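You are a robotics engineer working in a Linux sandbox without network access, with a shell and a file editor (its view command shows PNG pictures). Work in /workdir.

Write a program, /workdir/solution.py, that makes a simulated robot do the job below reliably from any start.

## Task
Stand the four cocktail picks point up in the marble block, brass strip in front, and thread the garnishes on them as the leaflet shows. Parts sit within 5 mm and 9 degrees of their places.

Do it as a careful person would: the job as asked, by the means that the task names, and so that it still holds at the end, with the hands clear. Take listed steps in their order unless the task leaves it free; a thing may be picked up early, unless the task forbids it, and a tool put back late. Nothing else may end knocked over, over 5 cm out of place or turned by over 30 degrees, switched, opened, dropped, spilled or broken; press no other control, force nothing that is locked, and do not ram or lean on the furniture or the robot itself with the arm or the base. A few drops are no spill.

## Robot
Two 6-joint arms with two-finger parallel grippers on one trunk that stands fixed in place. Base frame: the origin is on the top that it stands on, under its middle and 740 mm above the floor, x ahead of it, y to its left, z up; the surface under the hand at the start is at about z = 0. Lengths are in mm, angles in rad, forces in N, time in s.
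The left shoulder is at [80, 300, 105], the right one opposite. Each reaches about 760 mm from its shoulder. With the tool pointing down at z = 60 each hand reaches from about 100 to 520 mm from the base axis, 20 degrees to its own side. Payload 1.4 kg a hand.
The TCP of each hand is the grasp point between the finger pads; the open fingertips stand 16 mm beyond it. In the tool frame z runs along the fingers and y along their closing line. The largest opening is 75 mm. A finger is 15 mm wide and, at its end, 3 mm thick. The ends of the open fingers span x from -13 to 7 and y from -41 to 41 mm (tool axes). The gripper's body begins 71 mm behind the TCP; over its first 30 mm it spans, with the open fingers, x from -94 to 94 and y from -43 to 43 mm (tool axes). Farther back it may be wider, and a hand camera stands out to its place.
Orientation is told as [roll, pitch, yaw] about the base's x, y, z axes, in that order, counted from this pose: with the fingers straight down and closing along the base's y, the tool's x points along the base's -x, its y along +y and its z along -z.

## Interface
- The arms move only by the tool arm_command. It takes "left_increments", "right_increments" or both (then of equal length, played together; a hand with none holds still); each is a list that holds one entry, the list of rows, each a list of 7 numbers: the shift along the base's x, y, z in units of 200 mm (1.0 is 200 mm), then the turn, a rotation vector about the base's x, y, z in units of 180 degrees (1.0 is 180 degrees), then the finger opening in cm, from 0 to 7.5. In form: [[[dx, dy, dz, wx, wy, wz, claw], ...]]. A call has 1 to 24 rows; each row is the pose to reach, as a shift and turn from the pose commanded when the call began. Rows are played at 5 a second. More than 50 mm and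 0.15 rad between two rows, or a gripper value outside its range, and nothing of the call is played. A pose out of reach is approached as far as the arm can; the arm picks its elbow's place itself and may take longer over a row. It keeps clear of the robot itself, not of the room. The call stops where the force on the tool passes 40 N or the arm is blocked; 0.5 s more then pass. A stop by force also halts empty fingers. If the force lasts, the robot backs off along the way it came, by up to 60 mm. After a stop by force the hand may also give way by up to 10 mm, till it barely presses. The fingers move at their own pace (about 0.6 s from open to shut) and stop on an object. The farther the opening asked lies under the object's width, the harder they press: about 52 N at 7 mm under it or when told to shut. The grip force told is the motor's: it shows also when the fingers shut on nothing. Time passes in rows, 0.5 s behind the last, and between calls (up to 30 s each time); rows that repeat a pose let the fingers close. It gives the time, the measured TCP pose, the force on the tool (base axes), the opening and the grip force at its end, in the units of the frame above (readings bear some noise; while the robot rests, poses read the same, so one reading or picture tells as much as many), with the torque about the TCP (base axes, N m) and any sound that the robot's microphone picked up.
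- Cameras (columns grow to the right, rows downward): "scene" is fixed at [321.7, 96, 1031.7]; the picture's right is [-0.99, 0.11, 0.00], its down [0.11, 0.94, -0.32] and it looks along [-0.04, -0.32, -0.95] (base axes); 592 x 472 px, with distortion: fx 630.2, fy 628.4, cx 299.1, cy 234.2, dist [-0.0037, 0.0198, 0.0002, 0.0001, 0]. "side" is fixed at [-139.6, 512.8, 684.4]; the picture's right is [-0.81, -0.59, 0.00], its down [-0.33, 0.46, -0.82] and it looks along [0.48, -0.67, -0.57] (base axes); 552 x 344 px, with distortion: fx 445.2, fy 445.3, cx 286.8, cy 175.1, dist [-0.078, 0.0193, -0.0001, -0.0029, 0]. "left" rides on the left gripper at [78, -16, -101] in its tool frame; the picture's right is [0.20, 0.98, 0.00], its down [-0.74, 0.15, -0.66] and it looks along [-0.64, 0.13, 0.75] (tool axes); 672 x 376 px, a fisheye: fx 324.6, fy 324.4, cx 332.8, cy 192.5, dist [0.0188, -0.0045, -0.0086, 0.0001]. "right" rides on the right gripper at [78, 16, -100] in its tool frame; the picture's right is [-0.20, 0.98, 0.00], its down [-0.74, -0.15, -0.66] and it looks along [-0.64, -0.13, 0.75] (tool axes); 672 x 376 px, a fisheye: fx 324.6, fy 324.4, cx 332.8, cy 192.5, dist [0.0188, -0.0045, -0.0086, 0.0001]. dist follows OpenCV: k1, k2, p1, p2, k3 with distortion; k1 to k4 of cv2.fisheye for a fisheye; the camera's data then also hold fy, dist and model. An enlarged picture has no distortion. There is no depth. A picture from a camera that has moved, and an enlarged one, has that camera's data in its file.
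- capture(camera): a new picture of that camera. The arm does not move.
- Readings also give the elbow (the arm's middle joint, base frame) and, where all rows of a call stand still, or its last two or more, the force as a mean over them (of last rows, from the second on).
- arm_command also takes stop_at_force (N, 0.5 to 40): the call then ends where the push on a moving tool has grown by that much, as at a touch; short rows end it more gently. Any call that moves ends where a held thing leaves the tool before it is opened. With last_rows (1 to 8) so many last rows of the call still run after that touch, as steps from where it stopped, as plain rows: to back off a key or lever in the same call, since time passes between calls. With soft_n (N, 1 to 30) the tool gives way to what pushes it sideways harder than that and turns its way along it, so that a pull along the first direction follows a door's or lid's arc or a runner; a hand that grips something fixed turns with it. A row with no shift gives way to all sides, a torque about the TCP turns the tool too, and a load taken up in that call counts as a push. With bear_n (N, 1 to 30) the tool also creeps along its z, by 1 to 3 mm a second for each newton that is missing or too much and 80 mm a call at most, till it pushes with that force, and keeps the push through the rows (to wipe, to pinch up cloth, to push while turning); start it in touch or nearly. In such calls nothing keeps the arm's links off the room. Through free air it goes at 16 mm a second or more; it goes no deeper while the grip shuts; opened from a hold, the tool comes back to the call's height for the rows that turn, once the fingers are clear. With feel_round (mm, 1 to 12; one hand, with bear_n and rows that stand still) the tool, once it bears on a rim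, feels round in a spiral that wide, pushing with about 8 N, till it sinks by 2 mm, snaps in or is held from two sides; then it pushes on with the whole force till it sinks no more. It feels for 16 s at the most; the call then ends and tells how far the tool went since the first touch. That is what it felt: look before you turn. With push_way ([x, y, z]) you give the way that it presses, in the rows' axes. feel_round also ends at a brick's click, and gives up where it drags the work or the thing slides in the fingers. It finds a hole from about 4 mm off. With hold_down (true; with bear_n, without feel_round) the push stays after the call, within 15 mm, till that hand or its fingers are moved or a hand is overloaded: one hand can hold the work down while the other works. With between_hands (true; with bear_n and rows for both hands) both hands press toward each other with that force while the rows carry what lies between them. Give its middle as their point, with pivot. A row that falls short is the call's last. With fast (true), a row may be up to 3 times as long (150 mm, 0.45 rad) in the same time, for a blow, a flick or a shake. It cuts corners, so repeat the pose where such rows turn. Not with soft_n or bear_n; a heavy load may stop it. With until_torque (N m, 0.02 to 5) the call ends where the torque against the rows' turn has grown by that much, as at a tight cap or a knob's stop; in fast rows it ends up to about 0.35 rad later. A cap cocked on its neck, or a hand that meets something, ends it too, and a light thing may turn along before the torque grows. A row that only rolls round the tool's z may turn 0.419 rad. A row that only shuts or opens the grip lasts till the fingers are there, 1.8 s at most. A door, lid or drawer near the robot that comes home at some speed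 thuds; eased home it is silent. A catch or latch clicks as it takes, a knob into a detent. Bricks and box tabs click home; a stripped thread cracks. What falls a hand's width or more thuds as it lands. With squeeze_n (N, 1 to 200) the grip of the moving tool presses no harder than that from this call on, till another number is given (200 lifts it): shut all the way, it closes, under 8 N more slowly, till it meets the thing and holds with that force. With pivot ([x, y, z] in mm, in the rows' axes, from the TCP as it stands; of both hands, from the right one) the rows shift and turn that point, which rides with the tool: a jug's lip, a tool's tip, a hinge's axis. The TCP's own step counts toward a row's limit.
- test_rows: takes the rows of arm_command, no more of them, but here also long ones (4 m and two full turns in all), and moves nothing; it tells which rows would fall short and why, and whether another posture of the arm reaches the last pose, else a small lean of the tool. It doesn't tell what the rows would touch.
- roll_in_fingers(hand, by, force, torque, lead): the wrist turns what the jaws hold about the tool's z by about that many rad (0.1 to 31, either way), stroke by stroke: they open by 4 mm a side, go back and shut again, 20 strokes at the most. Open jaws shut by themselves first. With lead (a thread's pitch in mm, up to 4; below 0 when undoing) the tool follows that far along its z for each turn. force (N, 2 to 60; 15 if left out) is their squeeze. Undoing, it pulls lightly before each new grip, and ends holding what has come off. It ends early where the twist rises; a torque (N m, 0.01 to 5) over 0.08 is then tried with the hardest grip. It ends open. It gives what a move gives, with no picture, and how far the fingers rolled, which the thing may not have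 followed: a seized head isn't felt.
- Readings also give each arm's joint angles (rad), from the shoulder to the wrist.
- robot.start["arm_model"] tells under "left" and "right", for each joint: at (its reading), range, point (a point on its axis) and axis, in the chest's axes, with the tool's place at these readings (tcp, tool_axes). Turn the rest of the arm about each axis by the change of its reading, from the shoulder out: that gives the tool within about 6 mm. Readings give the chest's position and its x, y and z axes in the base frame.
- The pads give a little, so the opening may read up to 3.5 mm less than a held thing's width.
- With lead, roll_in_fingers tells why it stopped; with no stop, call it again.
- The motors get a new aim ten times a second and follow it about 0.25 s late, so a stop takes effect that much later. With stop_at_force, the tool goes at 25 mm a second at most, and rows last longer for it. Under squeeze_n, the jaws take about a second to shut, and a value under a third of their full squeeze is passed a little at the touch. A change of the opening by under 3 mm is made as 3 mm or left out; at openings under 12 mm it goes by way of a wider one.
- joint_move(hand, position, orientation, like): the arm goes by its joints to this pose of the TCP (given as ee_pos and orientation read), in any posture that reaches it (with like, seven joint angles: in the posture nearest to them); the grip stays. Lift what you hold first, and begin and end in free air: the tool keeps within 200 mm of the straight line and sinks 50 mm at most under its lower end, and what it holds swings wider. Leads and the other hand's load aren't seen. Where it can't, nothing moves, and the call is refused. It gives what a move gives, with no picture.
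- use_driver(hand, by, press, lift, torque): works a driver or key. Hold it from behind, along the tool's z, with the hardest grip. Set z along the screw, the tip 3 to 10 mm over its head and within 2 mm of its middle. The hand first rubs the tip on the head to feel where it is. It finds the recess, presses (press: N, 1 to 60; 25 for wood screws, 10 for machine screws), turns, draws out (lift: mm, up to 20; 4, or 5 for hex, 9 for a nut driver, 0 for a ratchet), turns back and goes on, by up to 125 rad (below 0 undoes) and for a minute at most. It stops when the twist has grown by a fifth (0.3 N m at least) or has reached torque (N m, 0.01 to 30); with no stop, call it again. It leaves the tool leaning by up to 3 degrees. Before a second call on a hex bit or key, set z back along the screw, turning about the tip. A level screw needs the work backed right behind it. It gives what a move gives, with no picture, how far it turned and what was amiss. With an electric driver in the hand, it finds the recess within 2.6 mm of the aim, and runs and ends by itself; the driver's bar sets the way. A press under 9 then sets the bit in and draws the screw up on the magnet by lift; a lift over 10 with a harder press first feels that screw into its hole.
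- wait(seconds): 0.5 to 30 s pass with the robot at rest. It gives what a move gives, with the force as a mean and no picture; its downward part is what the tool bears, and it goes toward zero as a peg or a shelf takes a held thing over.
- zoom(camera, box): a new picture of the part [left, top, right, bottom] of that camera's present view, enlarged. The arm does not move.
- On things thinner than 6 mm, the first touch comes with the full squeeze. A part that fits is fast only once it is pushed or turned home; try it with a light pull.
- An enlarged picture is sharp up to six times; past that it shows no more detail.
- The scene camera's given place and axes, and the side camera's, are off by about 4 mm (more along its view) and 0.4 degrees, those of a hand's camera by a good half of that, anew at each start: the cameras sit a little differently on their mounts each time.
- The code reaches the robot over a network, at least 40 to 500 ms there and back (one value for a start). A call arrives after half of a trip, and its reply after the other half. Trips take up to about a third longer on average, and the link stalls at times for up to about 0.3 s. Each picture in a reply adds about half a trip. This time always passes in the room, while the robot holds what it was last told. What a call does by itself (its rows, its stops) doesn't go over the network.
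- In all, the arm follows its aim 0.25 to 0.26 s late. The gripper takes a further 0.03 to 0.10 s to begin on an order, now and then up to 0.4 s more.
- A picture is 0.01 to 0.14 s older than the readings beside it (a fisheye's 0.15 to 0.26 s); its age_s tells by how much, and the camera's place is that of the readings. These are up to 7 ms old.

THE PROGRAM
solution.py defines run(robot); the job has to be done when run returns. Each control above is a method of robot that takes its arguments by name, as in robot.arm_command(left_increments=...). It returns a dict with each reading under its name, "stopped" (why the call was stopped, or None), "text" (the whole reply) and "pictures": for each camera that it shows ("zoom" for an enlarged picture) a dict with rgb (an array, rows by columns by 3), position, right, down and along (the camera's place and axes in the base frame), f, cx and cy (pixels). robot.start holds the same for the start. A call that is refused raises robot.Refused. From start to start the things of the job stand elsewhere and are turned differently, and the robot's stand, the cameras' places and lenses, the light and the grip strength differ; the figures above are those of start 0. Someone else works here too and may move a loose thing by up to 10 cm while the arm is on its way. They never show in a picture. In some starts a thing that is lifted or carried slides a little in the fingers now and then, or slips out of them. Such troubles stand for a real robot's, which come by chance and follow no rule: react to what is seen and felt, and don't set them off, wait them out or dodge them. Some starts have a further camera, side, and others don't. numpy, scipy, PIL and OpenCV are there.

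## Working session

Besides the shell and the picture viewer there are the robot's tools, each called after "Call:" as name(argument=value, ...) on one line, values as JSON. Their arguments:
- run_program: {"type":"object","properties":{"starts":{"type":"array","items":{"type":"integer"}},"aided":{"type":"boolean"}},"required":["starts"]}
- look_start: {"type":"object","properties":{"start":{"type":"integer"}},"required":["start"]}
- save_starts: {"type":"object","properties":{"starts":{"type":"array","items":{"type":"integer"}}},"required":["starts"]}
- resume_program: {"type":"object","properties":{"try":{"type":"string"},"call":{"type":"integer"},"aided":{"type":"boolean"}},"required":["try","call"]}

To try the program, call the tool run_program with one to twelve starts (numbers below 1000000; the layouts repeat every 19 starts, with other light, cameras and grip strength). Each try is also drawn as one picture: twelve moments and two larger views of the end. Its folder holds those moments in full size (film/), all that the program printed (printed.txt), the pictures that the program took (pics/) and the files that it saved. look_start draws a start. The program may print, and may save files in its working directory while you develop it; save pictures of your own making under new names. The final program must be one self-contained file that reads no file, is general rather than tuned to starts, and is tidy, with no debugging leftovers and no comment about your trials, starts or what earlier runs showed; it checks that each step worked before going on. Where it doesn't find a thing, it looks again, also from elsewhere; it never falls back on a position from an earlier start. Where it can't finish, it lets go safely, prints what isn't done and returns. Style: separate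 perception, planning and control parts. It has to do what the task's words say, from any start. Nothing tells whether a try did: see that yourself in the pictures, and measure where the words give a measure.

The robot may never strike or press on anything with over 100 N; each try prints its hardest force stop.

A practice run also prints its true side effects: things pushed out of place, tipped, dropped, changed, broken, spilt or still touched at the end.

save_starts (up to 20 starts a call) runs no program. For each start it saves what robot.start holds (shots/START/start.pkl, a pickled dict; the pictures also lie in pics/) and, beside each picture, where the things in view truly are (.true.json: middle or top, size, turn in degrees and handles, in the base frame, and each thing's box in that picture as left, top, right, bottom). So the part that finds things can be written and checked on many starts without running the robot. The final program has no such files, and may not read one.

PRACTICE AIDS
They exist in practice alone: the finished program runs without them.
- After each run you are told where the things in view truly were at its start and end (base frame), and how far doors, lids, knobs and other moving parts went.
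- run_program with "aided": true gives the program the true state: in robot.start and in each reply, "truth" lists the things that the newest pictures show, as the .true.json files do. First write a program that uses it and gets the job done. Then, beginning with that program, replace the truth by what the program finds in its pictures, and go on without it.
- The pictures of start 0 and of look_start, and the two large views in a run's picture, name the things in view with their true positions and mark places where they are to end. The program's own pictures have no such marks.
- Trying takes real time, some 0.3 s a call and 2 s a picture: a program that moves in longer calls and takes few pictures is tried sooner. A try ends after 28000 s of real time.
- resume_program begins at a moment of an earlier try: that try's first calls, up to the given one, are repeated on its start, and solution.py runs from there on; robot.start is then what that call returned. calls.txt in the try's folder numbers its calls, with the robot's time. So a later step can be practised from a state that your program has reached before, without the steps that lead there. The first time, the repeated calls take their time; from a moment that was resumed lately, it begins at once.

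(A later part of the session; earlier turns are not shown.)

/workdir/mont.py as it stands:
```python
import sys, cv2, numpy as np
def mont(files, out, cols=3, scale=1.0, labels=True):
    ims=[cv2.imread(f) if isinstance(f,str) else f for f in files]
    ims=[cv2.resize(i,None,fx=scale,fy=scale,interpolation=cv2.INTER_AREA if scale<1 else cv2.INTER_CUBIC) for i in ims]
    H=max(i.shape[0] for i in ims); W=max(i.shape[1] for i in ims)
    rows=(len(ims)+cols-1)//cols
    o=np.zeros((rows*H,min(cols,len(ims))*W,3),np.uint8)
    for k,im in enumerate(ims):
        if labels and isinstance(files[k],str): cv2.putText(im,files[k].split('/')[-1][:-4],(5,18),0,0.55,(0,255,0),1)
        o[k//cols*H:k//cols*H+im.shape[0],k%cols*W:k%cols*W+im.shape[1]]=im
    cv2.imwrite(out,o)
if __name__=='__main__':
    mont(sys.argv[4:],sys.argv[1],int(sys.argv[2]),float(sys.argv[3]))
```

```bash
cd /workdir && ls && cat build.py && cat src/a_base.py
```

```text
ba.py
build.py
geo.py
kin.py
lib.py
mont.py
pb.py
pics
probe_base.py
runs
shots
show.py
solution.py
src
start0
t1.py
t2.py
t3.py
t4.py
t5.py
t6.py
v
import glob, sys
src=''.join(open(f).read() for f in sorted(glob.glob('/workdir/src/*.py')))
open('/workdir/lib.py','w').write(src)
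if len(sys.argv)>1:
    out=src.rstrip('\n')+'\n'
    if sys.argv[1]!='final':
        for f in sys.argv[1:]: out+='\n\n'+open(f'/workdir/dev/{f}.py').read()
    open('/workdir/solution.py','w').write(out)
"""Stands four cocktail picks in the marble block and threads the garnishes on them.

The right arm does all the work. It first learns its own kinematic errors from its hand
camera, then measures every part before gripping it, in the fingers, and after setting it.

Parts of this file: geometry, the things of the job, perception, planning, control, the job.
Lengths are in mm and angles in rad.
"""
from collections import namedtuple
from itertools import combinations, product

import cv2
import numpy as np
from scipy import sparse
from scipy.sparse.csgraph import connected_components
from scipy.sparse.linalg import spsolve
from scipy.spatial import ConvexHull
from scipy.spatial.transform import Rotation


class Setback(Exception):
    """A step did not work out; it may be tried again."""


# ======================================================================================
# Geometry
# ======================================================================================

UP = np.array([0.0, 0.0, 1.0])
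FINGERS_DOWN = np.diag([-1.0, 1.0, -1.0])
DEG = np.pi / 180


def length(v):
    return np.linalg.norm(v, axis=-1)


def unit(v):
    return v / (length(v)[..., None] + 1e-12)


def skew(v):
    """The matrices that take the cross product with v."""
    return np.cross(np.eye(3), np.asarray(v, float)[..., None, :])


def turn(vector):
    """Rotation matrices from rotation vectors."""
    vector = np.asarray(vector, float)
    angle, k = length(vector)[..., None, None], skew(unit(vector))
    return np.eye(3) + np.sin(angle) * k + (1 - np.cos(angle)) * k @ k


def turn_between(first, second):
    """The rotation vectors, in base axes, that take the first axes to the second."""
    matrix = second @ np.swapaxes(first, -1, -2)
    return Rotation.from_matrix(matrix.reshape(-1, 3, 3)).as_rotvec().reshape(matrix.shape[:-1])


def swing(first, second):
    """The smallest rotation that takes the first direction to the second."""
    axis = np.cross(first, second)
    return turn(unit(axis) * np.arctan2(length(axis), first @ second))


def wrap(angle, period=2 * np.pi):
    return (angle + period / 2) % period - period / 2


def tool_axes(heading, tilt):
    """Tool axes with a level closing line and the fingers tilted toward the heading."""
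    heading, tilt = np.asarray(heading)[..., None], np.asarray(tilt)[..., None]
    return turn(heading * UP) @ turn(tilt * [0, -1, 0]) @ FINGERS_DOWN


class Pose:
    """A place p with axes R (as columns), or an array of them."""

    def __init__(self, p, R=np.eye(3)):
        self.p, self.R = np.asarray(p, float), R

    def __matmul__(self, other):
        return Pose(self.p + (self.R @ other.p[..., None])[..., 0], self.R @ other.R)

    def inverse(self):
        return Pose(-self.p @ self.R, self.R.T)

    def outward(self, points):
        """Points given in this frame, told in the frame around it."""
        return np.asarray(points, float) @ self.R.T + self.p

    def inward(self, points):
        return (np.asarray(points, float) - self.p) @ self.R

    def shifted(self, shift):
        return Pose(self.p + shift, self.R)

    @property
    def axis(self):
        return self.R[..., 2]

    @property
    def yaw(self):
        """The turn about the vertical; for the tool, its heading."""
        return np.arctan2(-self.R[..., 0, 1], self.R[..., 1, 1])


class Solid:
    """The convex hull of some corners."""

    def __init__(self, corners):
        hull = ConvexHull(corners)
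        self.corners = hull.points[hull.vertices]
        self.planes = np.unique(hull.equations.round(4), axis=0)

    def distance(self, points):
        """A lower bound of the distance; below zero inside."""
        return (points @ self.planes[:, :3].T + self.planes[:, 3]).max(-1)

    def hides(self, points, eye, margin):
        """Whether the solid, grown by the margin, lies between the eye and each point."""
        outside = points @ self.planes[:, :3].T + self.planes[:, 3] - margin
        rate = (eye - points) @ self.planes[:, :3].T + 1e-9
        crossing = -outside / rate
        enters = np.where(rate < 0, crossing, 0).max(-1)
        leaves = np.where(rate > 0, crossing, 1).min(-1)
        return np.maximum(enters, 0) < np.minimum(leaves, 1)


def box(xs, ys, zs):
    return Solid(list(product(xs, ys, zs)))


def ring(radius, z, x=0.0, y=0.0, count=48):
    angle = np.arange(count) * 2 * np.pi / count
    return np.c_[x + radius * np.cos(angle), y + radius * np.sin(angle), np.full(count, z)]


def rectangle(half_x, y0, y1, z):
    return np.array([[-half_x, y0, z], [half_x, y0, z], [half_x, y1, z], [-half_x, y1, z]], float)


def turned(profile):
    """A convex solid of revolution from (radius, z) pairs."""
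    return Solid(np.vstack([ring(radius, z) for radius, z in profile]))


def along_loop(loop, spacing):
    """Evenly spaced points on a closed line, with its direction at each."""
    sides = np.roll(loop, -1, axis=0) - loop
    ends = np.cumsum(length(sides))
    count = max(8, int(ends[-1] / spacing))
    way = (np.arange(count) + 0.5) * ends[-1] / count
    side = np.searchsorted(ends, way)
    direction = unit(sides[side])
    return loop[side] + sides[side] - direction * (ends[side] - way)[:, None], direction


class Kinematics:
    """The right arm's nominal chain. All methods take arrays of postures or poses, too."""

    JOINTS = [0, 1, 3, 4, 5, 6]

    def __init__(self, start):
        model = start["arm_model"]["right"]
        chest = Pose(start["chest position"], np.array(start["chest axes"], float).T)
        self.home = np.array(model["at"])[self.JOINTS]
        self.low, self.high = np.array(model["range"])[self.JOINTS].T
        self.pivots = chest.outward(np.array(model["point"])[self.JOINTS])
        self.axes = unit(np.array(model["axis"])[self.JOINTS] @ chest.R.T)
        axes = Rotation.from_matrix(np.array(model["tool_axes"]).T).as_matrix()
        self.tool = chest @ Pose(model["tcp"], axes)

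    def chain(self, q):
        """The tool's pose, and a point on each joint's axis and its direction."""
        link = Pose(np.zeros(q.shape[:-1] + (3,)), np.broadcast_to(np.eye(3), q.shape[:-1] + (3, 3)))
        pivots, axes = [], []
        for joint, (pivot, axis) in enumerate(zip(self.pivots, self.axes)):
            pivots.append(link.R @ pivot + link.p)
            axes.append(link.R @ axis)
            R = turn((q[..., joint, None] - self.home[joint]) * axis)
            link = link @ Pose(pivot - R @ pivot, R)
        return link @ self.tool, np.stack(pivots, -2), np.stack(axes, -2)

    def pose(self, q):
        return self.chain(q)[0]

    def solve(self, pose, near=None):
        """The posture for a pose, whatever the joints' ranges; NaN where the arm is too short."""
        wrist = (pose @ Pose(self.tool.inward(self.pivots[5]))).p - self.pivots[0]
        q = np.zeros(wrist.shape[:-1] + (6,)) + (self.home if near is None else near)
        if near is None:
            q[..., 0] = np.arctan2(wrist[..., 1], wrist[..., 0]) * self.axes[0, 2]
        for _ in range(30):
            tool, pivots, axes = self.chain(q)
            miss = np.concatenate([pose.p - tool.p, 200 * turn_between(tool.R, pose.R)], -1)
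            if length(miss).max() < 0.01:
                break
            slope = np.concatenate([np.cross(axes, tool.p[..., None, :] - pivots), 200 * axes], -1)
            normal = slope @ np.swapaxes(slope, -1, -2) + 10 * np.eye(6)
            step = np.linalg.solve(normal, slope @ miss[..., None])[..., 0]
            q = q + step / np.maximum(1, np.abs(step).max(-1, keepdims=True) / 0.35)
        return np.where(length(miss)[..., None] < 0.5, q, np.nan)

    def slack(self, q):
        """How far the tightest joint is from the end of its range."""
        return np.nan_to_num(np.minimum(q - self.low, self.high - q).min(-1), nan=-1.0)
```

```bash
cd /workdir && cat src/b_things.py && cat src/c_camera.py
```

```text
# ======================================================================================
# The things of the job
# ======================================================================================

class Shape:
    """Convex solids and lines drawn on them. The origin is under the middle, z is up."""

    def __init__(self, name, solids, marks=(), spacing=1.5, period=None, colour=None):
        self.name, self.solids, self.spacing, self.colour = name, solids, spacing, colour
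        self.period = period  # the turn after which it looks the same; None if it is round
        self.marks = [along_loop(mark, spacing) for mark in marks]
        corners = np.vstack([solid.corners for solid in solids])
        self.height, self.width = corners[:, 2].max(), 2 * corners[:, 1].max()
        self.radius = length(corners[:, :2]).max()
        self.bounds = np.array(list(product(*zip(corners.min(0), corners.max(0)))))

    def edges(self, eye):
        """The points and directions of the outlines and marks that show from the eye."""
        facing = swing(UP, unit(UP * self.height / 2 - eye))
        loops = list(self.marks)
        for solid in self.solids:
            seen = (solid.corners - eye) @ facing
            flat = (1000 * seen[:, :2] / seen[:, 2:]).astype(np.float32)
            outline = cv2.convexHull(flat, returnPoints=False)[:, 0]
            loops.append(along_loop(solid.corners[outline], self.spacing))
        points, directions = map(np.vstack, zip(*loops))
        hidden = np.any([solid.hides(points, eye, -0.25) for solid in self.solids], axis=0)
        return points[~hidden], directions[~hidden]


Thing = namedtuple("Thing", "shape pose")
Colour = namedtuple("Colour", "hues saturations")  # ranges, the hues in degrees


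def ball(name, radius, height, end_radius, colour):
    """An ellipsoid with both ends cut flat, bored along its axis."""
    latitude = np.linspace(-1, 1, 17) * np.arccos(end_radius / radius)
    z = height / 2 * (1 + np.sin(latitude) / np.sin(latitude[-1]))
    return Shape(name, [turned(zip(radius * np.cos(latitude), z))], [ring(BORE, height - 0.5)], colour=colour)


def wheel(name, radius, height, colour):
    solid = turned([(radius, 0), (radius, height)])
    return Shape(name, [solid], [ring(radius, height), ring(BORE, height)], 2.0, colour=colour)


def cube(name, side, height, colour):
    half = side / 2
    marks = [rectangle(half, -half, half, height), ring(BORE, height)]
    return Shape(name, [box((-half, half), (-half, half), (0, height))], marks, period=np.pi / 2, colour=colour)


BORE = 3.1
CHERRY = ball("cherry", 11.5, 19.3, 5.2, Colour((-35, 14), (0.25, 1)))
OLIVE = ball("olive", 10.0, 24.0, 5.2, Colour((48, 100), (0.3, 1)))
ONION = ball("pearl onion", 10.5, 17.2, 5.2, Colour((-180, 180), (0, 0.27)))
ORANGE = wheel("orange wheel", 25.0, 8.0, Colour((8, 48), (0.25, 1)))
LIME = wheel("lime wheel", 21.0, 8.0, Colour((58, 140), (0.2, 1)))
GINGER = cube("candied ginger", 18.0, 13.0, Colour((14, 39), (0.35, 1)))
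PINEAPPLE = cube("pineapple cube", 20.0, 18.0, Colour((39, 65), (0.3, 1)))
GARNISHES = (ORANGE, LIME, CHERRY, OLIVE, PINEAPPLE, GINGER, ONION)

# The leaflet: the picks from left to right with the brass strip in front, each from the bottom up.
RECIPE = ((CHERRY, ORANGE, CHERRY), (GINGER, LIME, CHERRY), (OLIVE, ONION, OLIVE), (PINEAPPLE, ORANGE, CHERRY))

COLLAR_TOP, PICK_LENGTH, SHAFT_RADIUS = 44.0, 118.0, 1.6
SHAFT = turned([(SHAFT_RADIUS, 40), (SHAFT_RADIUS, 112), (0.3, PICK_LENGTH)])
PICK = Shape("pick", [turned([(3.0, 0), (4.0, 1), (4.0, 38)]),
                      turned([(6, 35), (7, 36), (7, 43), (6, COLLAR_TOP)]), SHAFT])

BLOCK_TOP = 34.0
BLOCK_SEATS = np.array([[x, 8.0, 5.0] for x in (-93, -31, 31, 93)])  # where the picks' feet stand
BLOCK = Shape("marble block", [box((-127.5, 127.5), (-35, 35), (0, BLOCK_TOP))],
              [rectangle(110, -31, -23, BLOCK_TOP + 0.3), rectangle(110, 13, 21, -35.3)[:, [0, 2, 1]]]
              + [ring(4.6, BLOCK_TOP - 0.2, x, y) for x, y, _ in BLOCK_SEATS], 4.0, 2 * np.pi)

HOLDER_SEATS = np.array([[x, 0.0, 5.0] for x in (-67.5, -22.5, 22.5, 67.5)])
HOLDER = Shape("pick holder", [box((-90, 90), (-20, 20), (0, 26))], [rectangle(90, -20, 20, 26)], 4.0, np.pi,
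               Colour((15, 50), (0.25, 1)))

TRAY_FLOOR = 4.0


def finger(side):
    """A finger with its carrier, in the tool's frame when shut."""
    sections = [(16, -6, 3), (-10, -30, 8), (-40, -62, 19), (-50, -94, 23), (-62, -94, 25)]  # z, reach, thickness
    corners = [list(product((x, 7), (0, side * y), (z,))) for z, x, y in sections]
    solids = [Solid(lower + upper) for lower, upper in zip(corners, corners[1:])]
    return Shape("finger", solids + [box((-94, 7), (-side * 40, side * 26), (-71, -61))])


FINGERS = {side: finger(side) for side in (-1, 1)}
FINGER_CORNER = np.array([7.0, 0.0, 16.0])  # the lowest point of the tilted fingers
HAND_BODY = Shape("hand", [box((-94, 8), (-44, 44), (-90, -71)), box((-100, -12), (-32, 32), (-200, -90))])
HAND_CAMERA = Shape("camera", [Solid([(x, y, z) for y in (-1, 35) for x, z in
                                      ((66, -109), (89, -88), (106, -107), (83, -129))]),
                               Solid([(x, y + dy, z + dz) for x, y, z in ((-14, 4, -126), (80, 16, -110))
                                      for dy, dz in product((-6, 6), repeat=2)])])


def hand_things(tool, opening):
    """The fingers and the gripper's body as things."""
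    fingers = [Thing(shape, tool @ Pose([0, side * opening / 2, 0])) for side, shape in FINGERS.items()]
    return fingers + [Thing(HAND_BODY, tool)]


# ======================================================================================
# Perception: cameras and the arm's calibration
# ======================================================================================

def camera_pose(picture):
    axes = np.array([picture["right"], picture["down"], picture["along"]]).T
    return Pose(picture["position"], Rotation.from_matrix(axes).as_matrix())


class View:
    """A picture with its lens and the camera's pose."""

    OPPONENT_COLOURS = np.array([[0.33, 0.34, 0.33], [1, -1, 0], [0.4, 0.4, -0.8]], np.float32)

    def __init__(self, picture, pose=None):
        self.rgb = picture["rgb"]
        self.pose = pose or camera_pose(picture)
        self.size = np.array(self.rgb.shape[1::-1])
        self.focal = np.array([picture["f"], picture.get("fy", picture["f"])])
        self.centre = np.array([picture["cx"], picture["cy"]])
        self.model, self.dist = picture.get("model"), picture.get("dist")
        self.tones = cv2.GaussianBlur(self.rgb.astype(np.float32) @ self.OPPONENT_COLOURS.T, (0, 0), 0.8)
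        self.tool = None  # for the hand camera: where the tool was,
        self.screens = []  # and the things that may stand in the way of the view

    def _distort(self, x):
        r2 = np.minimum((x * x).sum(-1, keepdims=True), 100) + 1e-12
        if self.model == "fisheye":
            angle = np.arctan(np.sqrt(r2))
            return x * angle / np.sqrt(r2) * np.polyval([*self.dist[::-1], 1], angle ** 2)
        if self.dist is None:
            return x
        k1, k2, p1, p2, k3 = self.dist
        r2, p = np.minimum(r2, 2), np.array([p2, p1])
        return x * (np.polyval([k3, k2, k1, 1], r2) + 2 * (x @ p)[..., None]) + r2 * p

    def lens(self, local):
        """The pixels of points given in the camera's frame."""
        return self._distort(local[..., :2] / np.maximum(local[..., 2:], 1e-3)) * self.focal + self.centre

    def project(self, points):
        return self.lens(self.pose.inward(points))

    def rays(self, pixels):
        """Unit directions in the camera's frame."""
        wanted = (pixels - self.centre) / self.focal
        x = wanted.copy()
        for _ in range(40):
            x *= (length(wanted) / (length(self._distort(x)) + 1e-12))[..., None]
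        return unit(np.concatenate([x, np.ones_like(x[..., :1])], -1))

    def contains(self, pixels, border=3):
        return ((pixels > border) & (pixels < self.size - 1 - border)).all(-1)

    def scale(self, point):
        """Pixels per mm at a point."""
        across = unit(np.cross(point - self.pose.p, self.pose.R[:, 1]))
        return length(self.project(point + across) - self.project(point))


def sample(image, pixels):
    """The image's values at a two-dimensional array of pixels."""
    return cv2.remap(image, pixels.astype(np.float32), None, cv2.INTER_LINEAR, borderMode=cv2.BORDER_REPLICATE)


class Calibration:
    """How the true joints and the hand camera's mount differ from what is read.

    Each joint has an offset, a gain error, a sag under the hand's weight and some play.
    They are found by a bundle adjustment over features that several hand pictures show.
    """

    PLAY = 0.0027  # the motor's way across half of a joint's play
    SPREAD = np.r_[[0.002, 0.03, 0.03, 0.04, 0.04, 0.08], [0.005] * 6, [0.02] * 6,
                   [0.003, 0.0003, 0.0003, 0.0003, 0.0015, 0.001], [2.5] * 3, [0.005] * 3]
    JITTER = np.array([0.0012, 0.0004, 0.0005, 0.0006, 0.0008, 0.0006])  # left over at any one posture
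    PIXEL_NOISE = 0.001  # rad

    def __init__(self, kinematics, mount):
        self.kinematics, self.nominal_mount = kinematics, mount
        self.errors = np.zeros(len(self.SPREAD))
        self.shots, self.matches = [], []

    def _causes(self, q, play):
        """What each of a joint's four errors is multiplied by."""
        tool, pivots, axes = self.kinematics.chain(q)
        weight = (tool @ Pose([-44, 0, -130])).p[..., None, :]
        lever = (axes * np.cross(UP, weight - pivots)).sum(-1) / 400
        return np.stack([np.ones_like(q), q - self.kinematics.home, lever, play + 0 * q], -2)

    def _deviation(self, q, play):
        return (self._causes(q, play) * self.errors[:24].reshape(4, 6)).sum(-2)

    def joints(self, motors, play=0.0):
        return motors + self._deviation(motors, play)

    def motors(self, joints):
        return joints - self._deviation(joints - self._deviation(joints, 0.0), 0.0)

    @property
    def mount(self):
        """The camera's pose in the tool's frame."""
        return Pose(self.nominal_mount.p + self.errors[24:27], turn(self.errors[27:]) @ self.nominal_mount.R)

    def add(self, view, motors, play):
        """Takes in a hand picture and matches its features with those of the earlier ones."""
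        sift = cv2.SIFT_create(1500, contrastThreshold=0.015, enable_precise_upscale=True)
        spots, looks = sift.detectAndCompute(cv2.cvtColor(view.rgb, cv2.COLOR_RGB2GRAY), None)
        if len(spots) < 20:
            return
        rays = view.rays(np.array([spot.pt for spot in spots]))
        looks = np.sqrt(looks / looks.sum(1, keepdims=True))
        first = sum(len(shot["rays"]) for shot in self.shots)
        for shot in self.shots:
            unlike = 1 - looks @ shot["looks"].T
            best, second = np.partition(unlike, 1, axis=1)[:, :2].T
            partner = unlike.argmin(1)
            mutual = unlike.argmin(0)[partner] == np.arange(len(rays))
            on_hand = length(rays - shot["rays"][partner]) < 0.01
            good = np.flatnonzero((best < 0.55 * second) & mutual & ~on_hand)
            self.matches.append(np.c_[first + good, shot["first"] + partner[good]])
        self.shots.append(dict(rays=rays, looks=looks, first=first, motors=motors, play=play))

    def adjust(self):
        """Fits the errors to all pictures so far; returns how many sightings agree with the fit."""
        motors, play = (np.array([shot[key] for shot in self.shots]) for key in ("motors", "play"))
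        jitter = np.zeros_like(motors)
        for gate in (0.1, 0.02, 0.006):
            cameras = self.kinematics.pose(self.joints(motors, play) + jitter) @ self.mount
            shot, ray, point, places = self._tracks(cameras, gate)
            if len(places) < 20:
                return 0
            for _ in range(5):
                misses = self._improve(motors, play, jitter, shot, ray, point, places)
        return int((misses < 2 * self.PIXEL_NOISE).sum())

    def _tracks(self, cameras, gate):
        """Joins the matches into points; gives each sighting's shot, ray and point, and the points."""
        ray = np.vstack([shot["rays"] for shot in self.shots])
        shot = np.repeat(np.arange(len(self.shots)), [len(shot["rays"]) for shot in self.shots])
        eye, way = cameras.p[shot], np.einsum("nij,nj->ni", cameras.R[shot], ray)
        a, b = np.vstack(self.matches).T
        meet = np.abs((unit(np.cross(eye[a] - eye[b], way[b])) * way[a]).sum(1)) < gate
        links = sparse.coo_matrix((np.ones(meet.sum()), (a[meet], b[meet])), (len(ray),) * 2)
        count, point = connected_components(links, directed=False)
        across = np.eye(3) - way[:, :, None] * way[:, None, :]
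        normal, pull, worst = np.zeros((count, 3, 3)), np.zeros((count, 3, 1)), np.zeros(count)
        np.add.at(normal, point, across)
        np.add.at(pull, point, across @ eye[:, :, None])
        places = np.linalg.solve(normal + 1e-9 * np.eye(3), pull)[..., 0]
        np.maximum.at(worst, point, length(unit(places[point] - eye) - way))
        good = (np.bincount(point) > 2) & (np.linalg.eigvalsh(normal)[:, 0] > 0.01) & (worst < 1.5 * gate)
        used = good[point]
        return shot[used], ray[used], (np.cumsum(good) - 1)[point[used]], places[good]

    def _improve(self, motors, play, jitter, shot, ray, point, places):
        """One Gauss-Newton step on the errors, the jitter and the places, all changed in place."""
        tools, pivots, axes = self.kinematics.chain(self.joints(motors, play) + jitter)
        cameras = tools @ self.mount
        way, sight = np.einsum("nij,nj->ni", cameras.R[shot], ray), places[point] - cameras.p[shot]
        miss = unit(sight) - way
        usual = max(1.5 * self.PIXEL_NOISE, 2 * np.median(length(miss)))
        weight = 1.5 / np.hypot(usual, length(miss))

        by_place = (np.eye(3) - unit(sight)[:, :, None] * unit(sight)[:, None, :]) / length(sight)[:, None, None]
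        sweep = np.cross(axes, cameras.p[:, None] - pivots)
        by_joint = skew(way) @ axes[shot].swapaxes(1, 2) - by_place @ sweep[shot].swapaxes(1, 2)
        by_error = (by_joint[:, :, None] * self._causes(motors, play)[shot, None]).reshape(-1, 3, 24)
        slopes = np.concatenate([by_error, -by_place @ tools.R[shot], skew(way) @ tools.R[shot],
                                 by_joint, by_place], 2) * weight[:, None, None]
        shared, own = len(self.errors), len(self.errors) + jitter.size
        columns = np.c_[np.tile(np.arange(shared), (len(shot), 1)), shared + 6 * shot[:, None] + np.arange(6),
                        own + 3 * point[:, None] + np.arange(3)].repeat(3, axis=0)
        slope = sparse.csr_matrix((slopes.ravel(), columns.ravel(), np.arange(len(columns) + 1) * columns.shape[1]))
        prior = np.r_[self.SPREAD, np.tile(self.JITTER, len(motors)), np.full(places.size, 1e3)] ** -2
        pull = slope.T @ (miss * weight[:, None]).ravel()
        pull[:own] += prior[:own] * np.r_[self.errors, jitter.ravel()]
        step = spsolve((slope.T @ slope + sparse.diags(prior)).tocsc(), -pull)
        self.errors += step[:shared]
        jitter += step[shared:own].reshape(-1, 6)
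        places += step[own:].reshape(-1, 3)
        return length(miss)
```

```bash
cd /workdir && cat pb.py && cat show.py && cat geo.py && cat t6.py
```

```text
import numpy as np, cv2, pickle, time
from scipy.spatial.transform import Rotation as Rot
R0 = np.diag([-1.0, 1.0, -1.0])
class Rec:
    def __init__(s, robot):
        s.r = robot; s.log = [('start', {}, s.strip(robot.start), '')]; s.tag=''
        s.start = robot.start; s.Refused = robot.Refused
    def strip(s, r):
        r = dict(r)
        r['pictures'] = {c: {k: (v if k != 'rgb' else cv2.imencode('.png', v[:, :, ::-1])[1]) for k, v in p.items()} for c, p in r.get('pictures', {}).items()}
        return r
    def __getattr__(s, n):
        def f(**k):
            t=time.time()
            r = getattr(s.r, n)(**k)
            q=s.strip(r); q['real']=time.time()-t
            s.log.append((n, k, q, s.tag))
            return r
        return f
    def save(s):
        pickle.dump(s.log, open('log.pkl', 'wb'))
class Arm:
    def __init__(s, rb, side='right'):
        s.rb = rb; s.side=side; s.read(rb.start); s.cp = s.p.copy(); s.cR = s.R.copy(); s.claw = min(7.5,s.last[side+'_opening']/10)
    def read(s, r):
        s.last = r
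        s.p = np.array(r[s.side+'_ee_pos']); s.R = Rot.from_euler('xyz', r[s.side+'_orientation']).as_matrix() @ R0
    def rows(s, poses, **k):
        rows = [list((p - s.cp) / 200) + list(Rot.from_matrix(R @ s.cR.T).as_rotvec() / np.pi) + [s.claw] for p, R in poses]
        r = s.rb.arm_command(**{s.side+'_increments':[[[float(x) for x in w] for w in rows]]}, **k)
        s.cp, s.cR = poses[-1]
        s.read(r)
        if r['stopped']: print('STOP', r['stopped'])
        return r
    def go(s, p, R=None, step=40, hold=1, **k):
        p = np.array(p, float); R = s.cR if R is None else R
        w = Rot.from_matrix(R @ s.cR.T).as_rotvec()
        n = int(max(1, np.ceil(np.linalg.norm(p - s.cp) / step), np.ceil(np.linalg.norm(w) / 0.13)))
        P = [(s.cp + (p - s.cp) * i / n, Rot.from_rotvec(w * i / n).as_matrix() @ s.cR) for i in range(1, n + 1)]
        P += [P[-1]] * hold
        for i in range(0, len(P), 24): r = s.rows(P[i:i + 24], **k)
        return r
    def show(s, t=''):
        print(t, 'cmd', s.cp.round(1), 'err', (s.p - s.cp).round(1), 'rot', np.degrees(Rot.from_matrix(s.R @ s.cR.T).as_rotvec()).round(2), 'F', s.last[s.side+'_force'], 'op', s.last[s.side+'_opening'], s.last[s.side+'_grasp_force'], 't', s.last['clock'])
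def yawR(d, pitch=0): return Rot.from_euler('z', d, degrees=True).as_matrix() @ Rot.from_euler('y', pitch, degrees=True).as_matrix() @ R0
IDX=[0,1,3,4,5,6]
def rodr(w):
    t=np.linalg.norm(w)
    if t<1e-12: return np.eye(3)
    k=w/t; K=np.array([[0,-k[2],k[1]],[k[2],0,-k[0]],[-k[1],k[0],0]])
    return np.eye(3)+np.sin(t)*K+(1-np.cos(t))*K@K
class Kin:
    def __init__(s,start,side='right'):
        m=start['arm_model'][side]; c=np.array([0,0,105.])
        s.at=np.array(m['at'])[IDX]; s.rng=np.array(m['range'])[IDX]
        s.pt=np.array(m['point'])[IDX]+c; s.ax=np.array(m['axis'])[IDX]; s.ax/=np.linalg.norm(s.ax,axis=1)[:,None]
        s.tcp=np.array(m['tcp'])+c; s.R=Rot.from_matrix(np.array(m['tool_axes']).T).as_matrix()
    def fk(s,q,full=False):
        R=np.eye(3); t=np.zeros(3); P=[];A=[]
        for i in range(6):
            P.append(R@s.pt[i]+t); A.append(R@s.ax[i])
            r=rodr(s.ax[i]*(q[i]-s.at[i])); t=t+R@(s.pt[i]-r@s.pt[i]); R=R@r
        if full: return R@s.tcp+t,R@s.R,np.array(P),np.array(A)
        return R@s.tcp+t,R@s.R
    def ik(s,p,R,q=None):
        if q is None:
            q=s.at.copy(); q[0]=np.arctan2(p[1]-s.pt[0][1],p[0]-s.pt[0][0])*s.ax[0][2]
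        q=q.copy()
        for it in range(100):
            p1,R1,P,A=s.fk(q,True)
            e=np.r_[p-p1,200*Rot.from_matrix(R@R1.T).as_rotvec()]
            if np.linalg.norm(e)<0.01: break
            J=np.vstack([np.cross(A,p1-P).T,200*A.T])
            d=np.linalg.solve(J.T@J+25*np.eye(6),J.T@e); d*=min(1,0.3/np.abs(d).max())
            q+=d
        return q,np.linalg.norm(e)
    def margin(s,q): return np.minimum(q-s.rng[:,0],s.rng[:,1]-q)
def toolR(az,tilt): return Rot.from_euler('z',az,degrees=True).as_matrix()@Rot.from_euler('y',-tilt,degrees=True).as_matrix()@R0
import sys,re
from geo import *
from mont import mont
# usage: show.py run out cols scale regex(tag/cam/kind) [slice]
L,V=loadlog(sys.argv[1]); ims=[]
V=[v for v in V if re.search(sys.argv[5],f'{v.tag}/{v.cam}/{v.kind}/{v.i}')]
if len(sys.argv)>6: V=eval('V['+sys.argv[6]+']')
for v in V:
    im=v.bgr[::-1,::-1].copy() if v.cam in('right','left') else v.bgr.copy()
    cv2.putText(im,f'{v.i} {v.tag}',(5,22),0,0.7,(0,255,0),2); ims.append(im)
mont(ims,sys.argv[2],int(sys.argv[3]),float(sys.argv[4])); print(len(ims))
import numpy as np, cv2, pickle, json
from kin import *
np.set_printoptions(precision=2,suppress=True,linewidth=200)
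class View:
    def __init__(s,p):
        im=p['rgb']
        s.bgr=cv2.imdecode(im,1) if im.ndim<3 else np.ascontiguousarray(im[:,:,::-1])
        s.pos=np.array(p['position'],float)
        s.R=Rot.from_matrix(np.array([p['right'],p['down'],p['along']]).T).as_matrix()
        s.f=np.array([p['f'],p.get('fy',p['f'])]); s.c=np.array([p['cx'],p['cy']])
        s.model=p.get('model'); s.dist=np.array(p.get('dist',[0]*5),float)
    def pc(s,X):
        if s.model=='fisheye':
            r=np.hypot(X[...,0],X[...,1])+1e-12; t=np.arctan2(r,X[...,2]); k=s.dist; t2=np.minimum(t*t,2.2)
            td=t*(1+t2*(k[0]+t2*(k[1]+t2*(k[2]+t2*k[3]))))
            return X[...,:2]*(td/r)[...,None]*s.f+s.c
        x=X[...,:2]/X[...,2:]
        if s.model=='radial':
            k1,k2,p1,p2,k3=s.dist; r2=(x*x).sum(-1); a,b=x[...,0],x[...,1]; g=1+r2*(k1+r2*(k2+r2*k3))
            x=np.stack([a*g+2*p1*a*b+p2*(r2+2*a*a),b*g+p1*(r2+2*b*b)+2*p2*a*b],-1)
        return x*s.f+s.c
    def proj(s,P): return s.pc((np.asarray(P,float)-s.pos)@s.R)
    def rc(s,u):
        x=(np.asarray(u,float)-s.c)/s.f
        if s.model=='fisheye':
            td=np.linalg.norm(x,axis=-1)+1e-12; t=td.copy(); k=s.dist
            for _ in range(8):
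                t2=t*t; t=td/(1+t2*(k[0]+t2*(k[1]+t2*(k[2]+t2*k[3]))))
            return np.concatenate([x*(np.sin(t)/td)[...,None],np.cos(t)[...,None]],-1)
        d=np.concatenate([x,np.ones_like(x[...,:1])],-1)
        if s.model=='radial':
            for _ in range(8): d[...,:2]+=(u-s.pc(d))/s.f
        return d/np.linalg.norm(d,axis=-1,keepdims=True)
    def ray(s,u): return s.rc(u)@s.R.T
    def onz(s,u,z):
        d=s.ray(u); return s.pos+d*((z-s.pos[2])/d[...,2])[...,None]
    def ortho(s,o,ex,ey,nx,ny):
        g=np.asarray(o,float)+np.arange(nx)[None,:,None]*np.asarray(ex,float)+np.arange(ny)[:,None,None]*np.asarray(ey,float)
        u=s.proj(g).astype(np.float32); return cv2.remap(s.bgr,u[...,0],u[...,1],cv2.INTER_LINEAR)
def Rz(d): return Rot.from_euler('z',d,degrees=True).as_matrix()
def truth(s):
    return json.load(open(f'/workdir/shots/{s%19}/pics/000_scene.true.json'))['things']
def loadlog(run):
    L=pickle.load(open(f'/workdir/runs/{run}/log.pkl','rb')); out=[]; last=None
    for i,(n,k,r,tag) in enumerate(L):
        if 'right_ee_pos' in r: last=r
        for c,p in r['pictures'].items():
            v=View(p); v.cam=k.get('camera',c); v.kind=c; v.tag=tag; v.i=i; v.read=last; v.truth=r.get('truth'); v.args=k
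            v.tp=np.array(last['right_ee_pos']); v.tR=Rot.from_euler('xyz',last['right_orientation']).as_matrix()@R0
            out.append(v)
    return L,out
from lib import *
import pickle,time,sys
np.set_printoptions(precision=2,suppress=True,linewidth=200)
def dec(p): return dict(p,rgb=cv2.imdecode(p['rgb'],1)[:,:,::-1].copy())
def rp(r): return Pose(r['right_ee_pos'],Rotation.from_euler('xyz',r['right_orientation']).as_matrix()@FINGERS_DOWN)
for run in ('007_start0','007_start6','007_start14'):
  L=pickle.load(open(f'runs/{run}/log.pkl','rb')); st=L[0][2]; K=Kinematics(st); mount=rp(st).inverse()@camera_pose(st['pictures']['right'])
  D=pickle.load(open(f'runs/{run}/ba.pkl','rb'))
  S=[]; play=np.zeros(6); qp=None; fe=[]
  for l in L:
    r=l[2]
    if 'right_ee_pos' in r:
        q0=np.array(r['right_joint angles'])[K.JOINTS]; q=K.solve(rp(r),q0); fe.append(K.pose(q0).p-rp(r).p)
        if qp is not None: play=np.clip(play+(q-qp)/Calibration.PLAY,-1,1)
        qp=q
    if 'right' in r['pictures']:
        p=dec(r['pictures']['right']); S.append((View(p),K.solve(camera_pose(p)@mount.inverse(),q),play))
  print(run,'fk',np.std(fe,0),np.mean(fe,0))
  for sel in (range(21,33),range(33,45),range(45,57),range(21,57)):
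    C=Calibration(K,mount); t=time.time()
    for i in sel: C.add(*S[i])
    t1=time.time(); n=C.adjust()
    E=np.array([(K.pose(C.joints(s[1],s[2]))@C.mount).p for s in S]); T=np.array([d[5] for d in D]); b=K.pivots[0]
    a=np.mean(np.arctan2(*(T-b).T[1::-1])-np.arctan2(*(E-b).T[1::-1])); e=(E-b)@turn(a*UP).T+b-T
    rr=np.array([turn_between(turn(a*UP)@(K.pose(C.joints(s[1],s[2]))@C.mount).R,d[6]) for s,d in zip(S,D)])/DEG
    print(n,round(t1-t,1),round(time.time()-t1,1),'mount',C.errors[24:27],C.errors[27:]/DEG,'err',e.mean(0),e.std(0),'rot',rr.mean(0))
```

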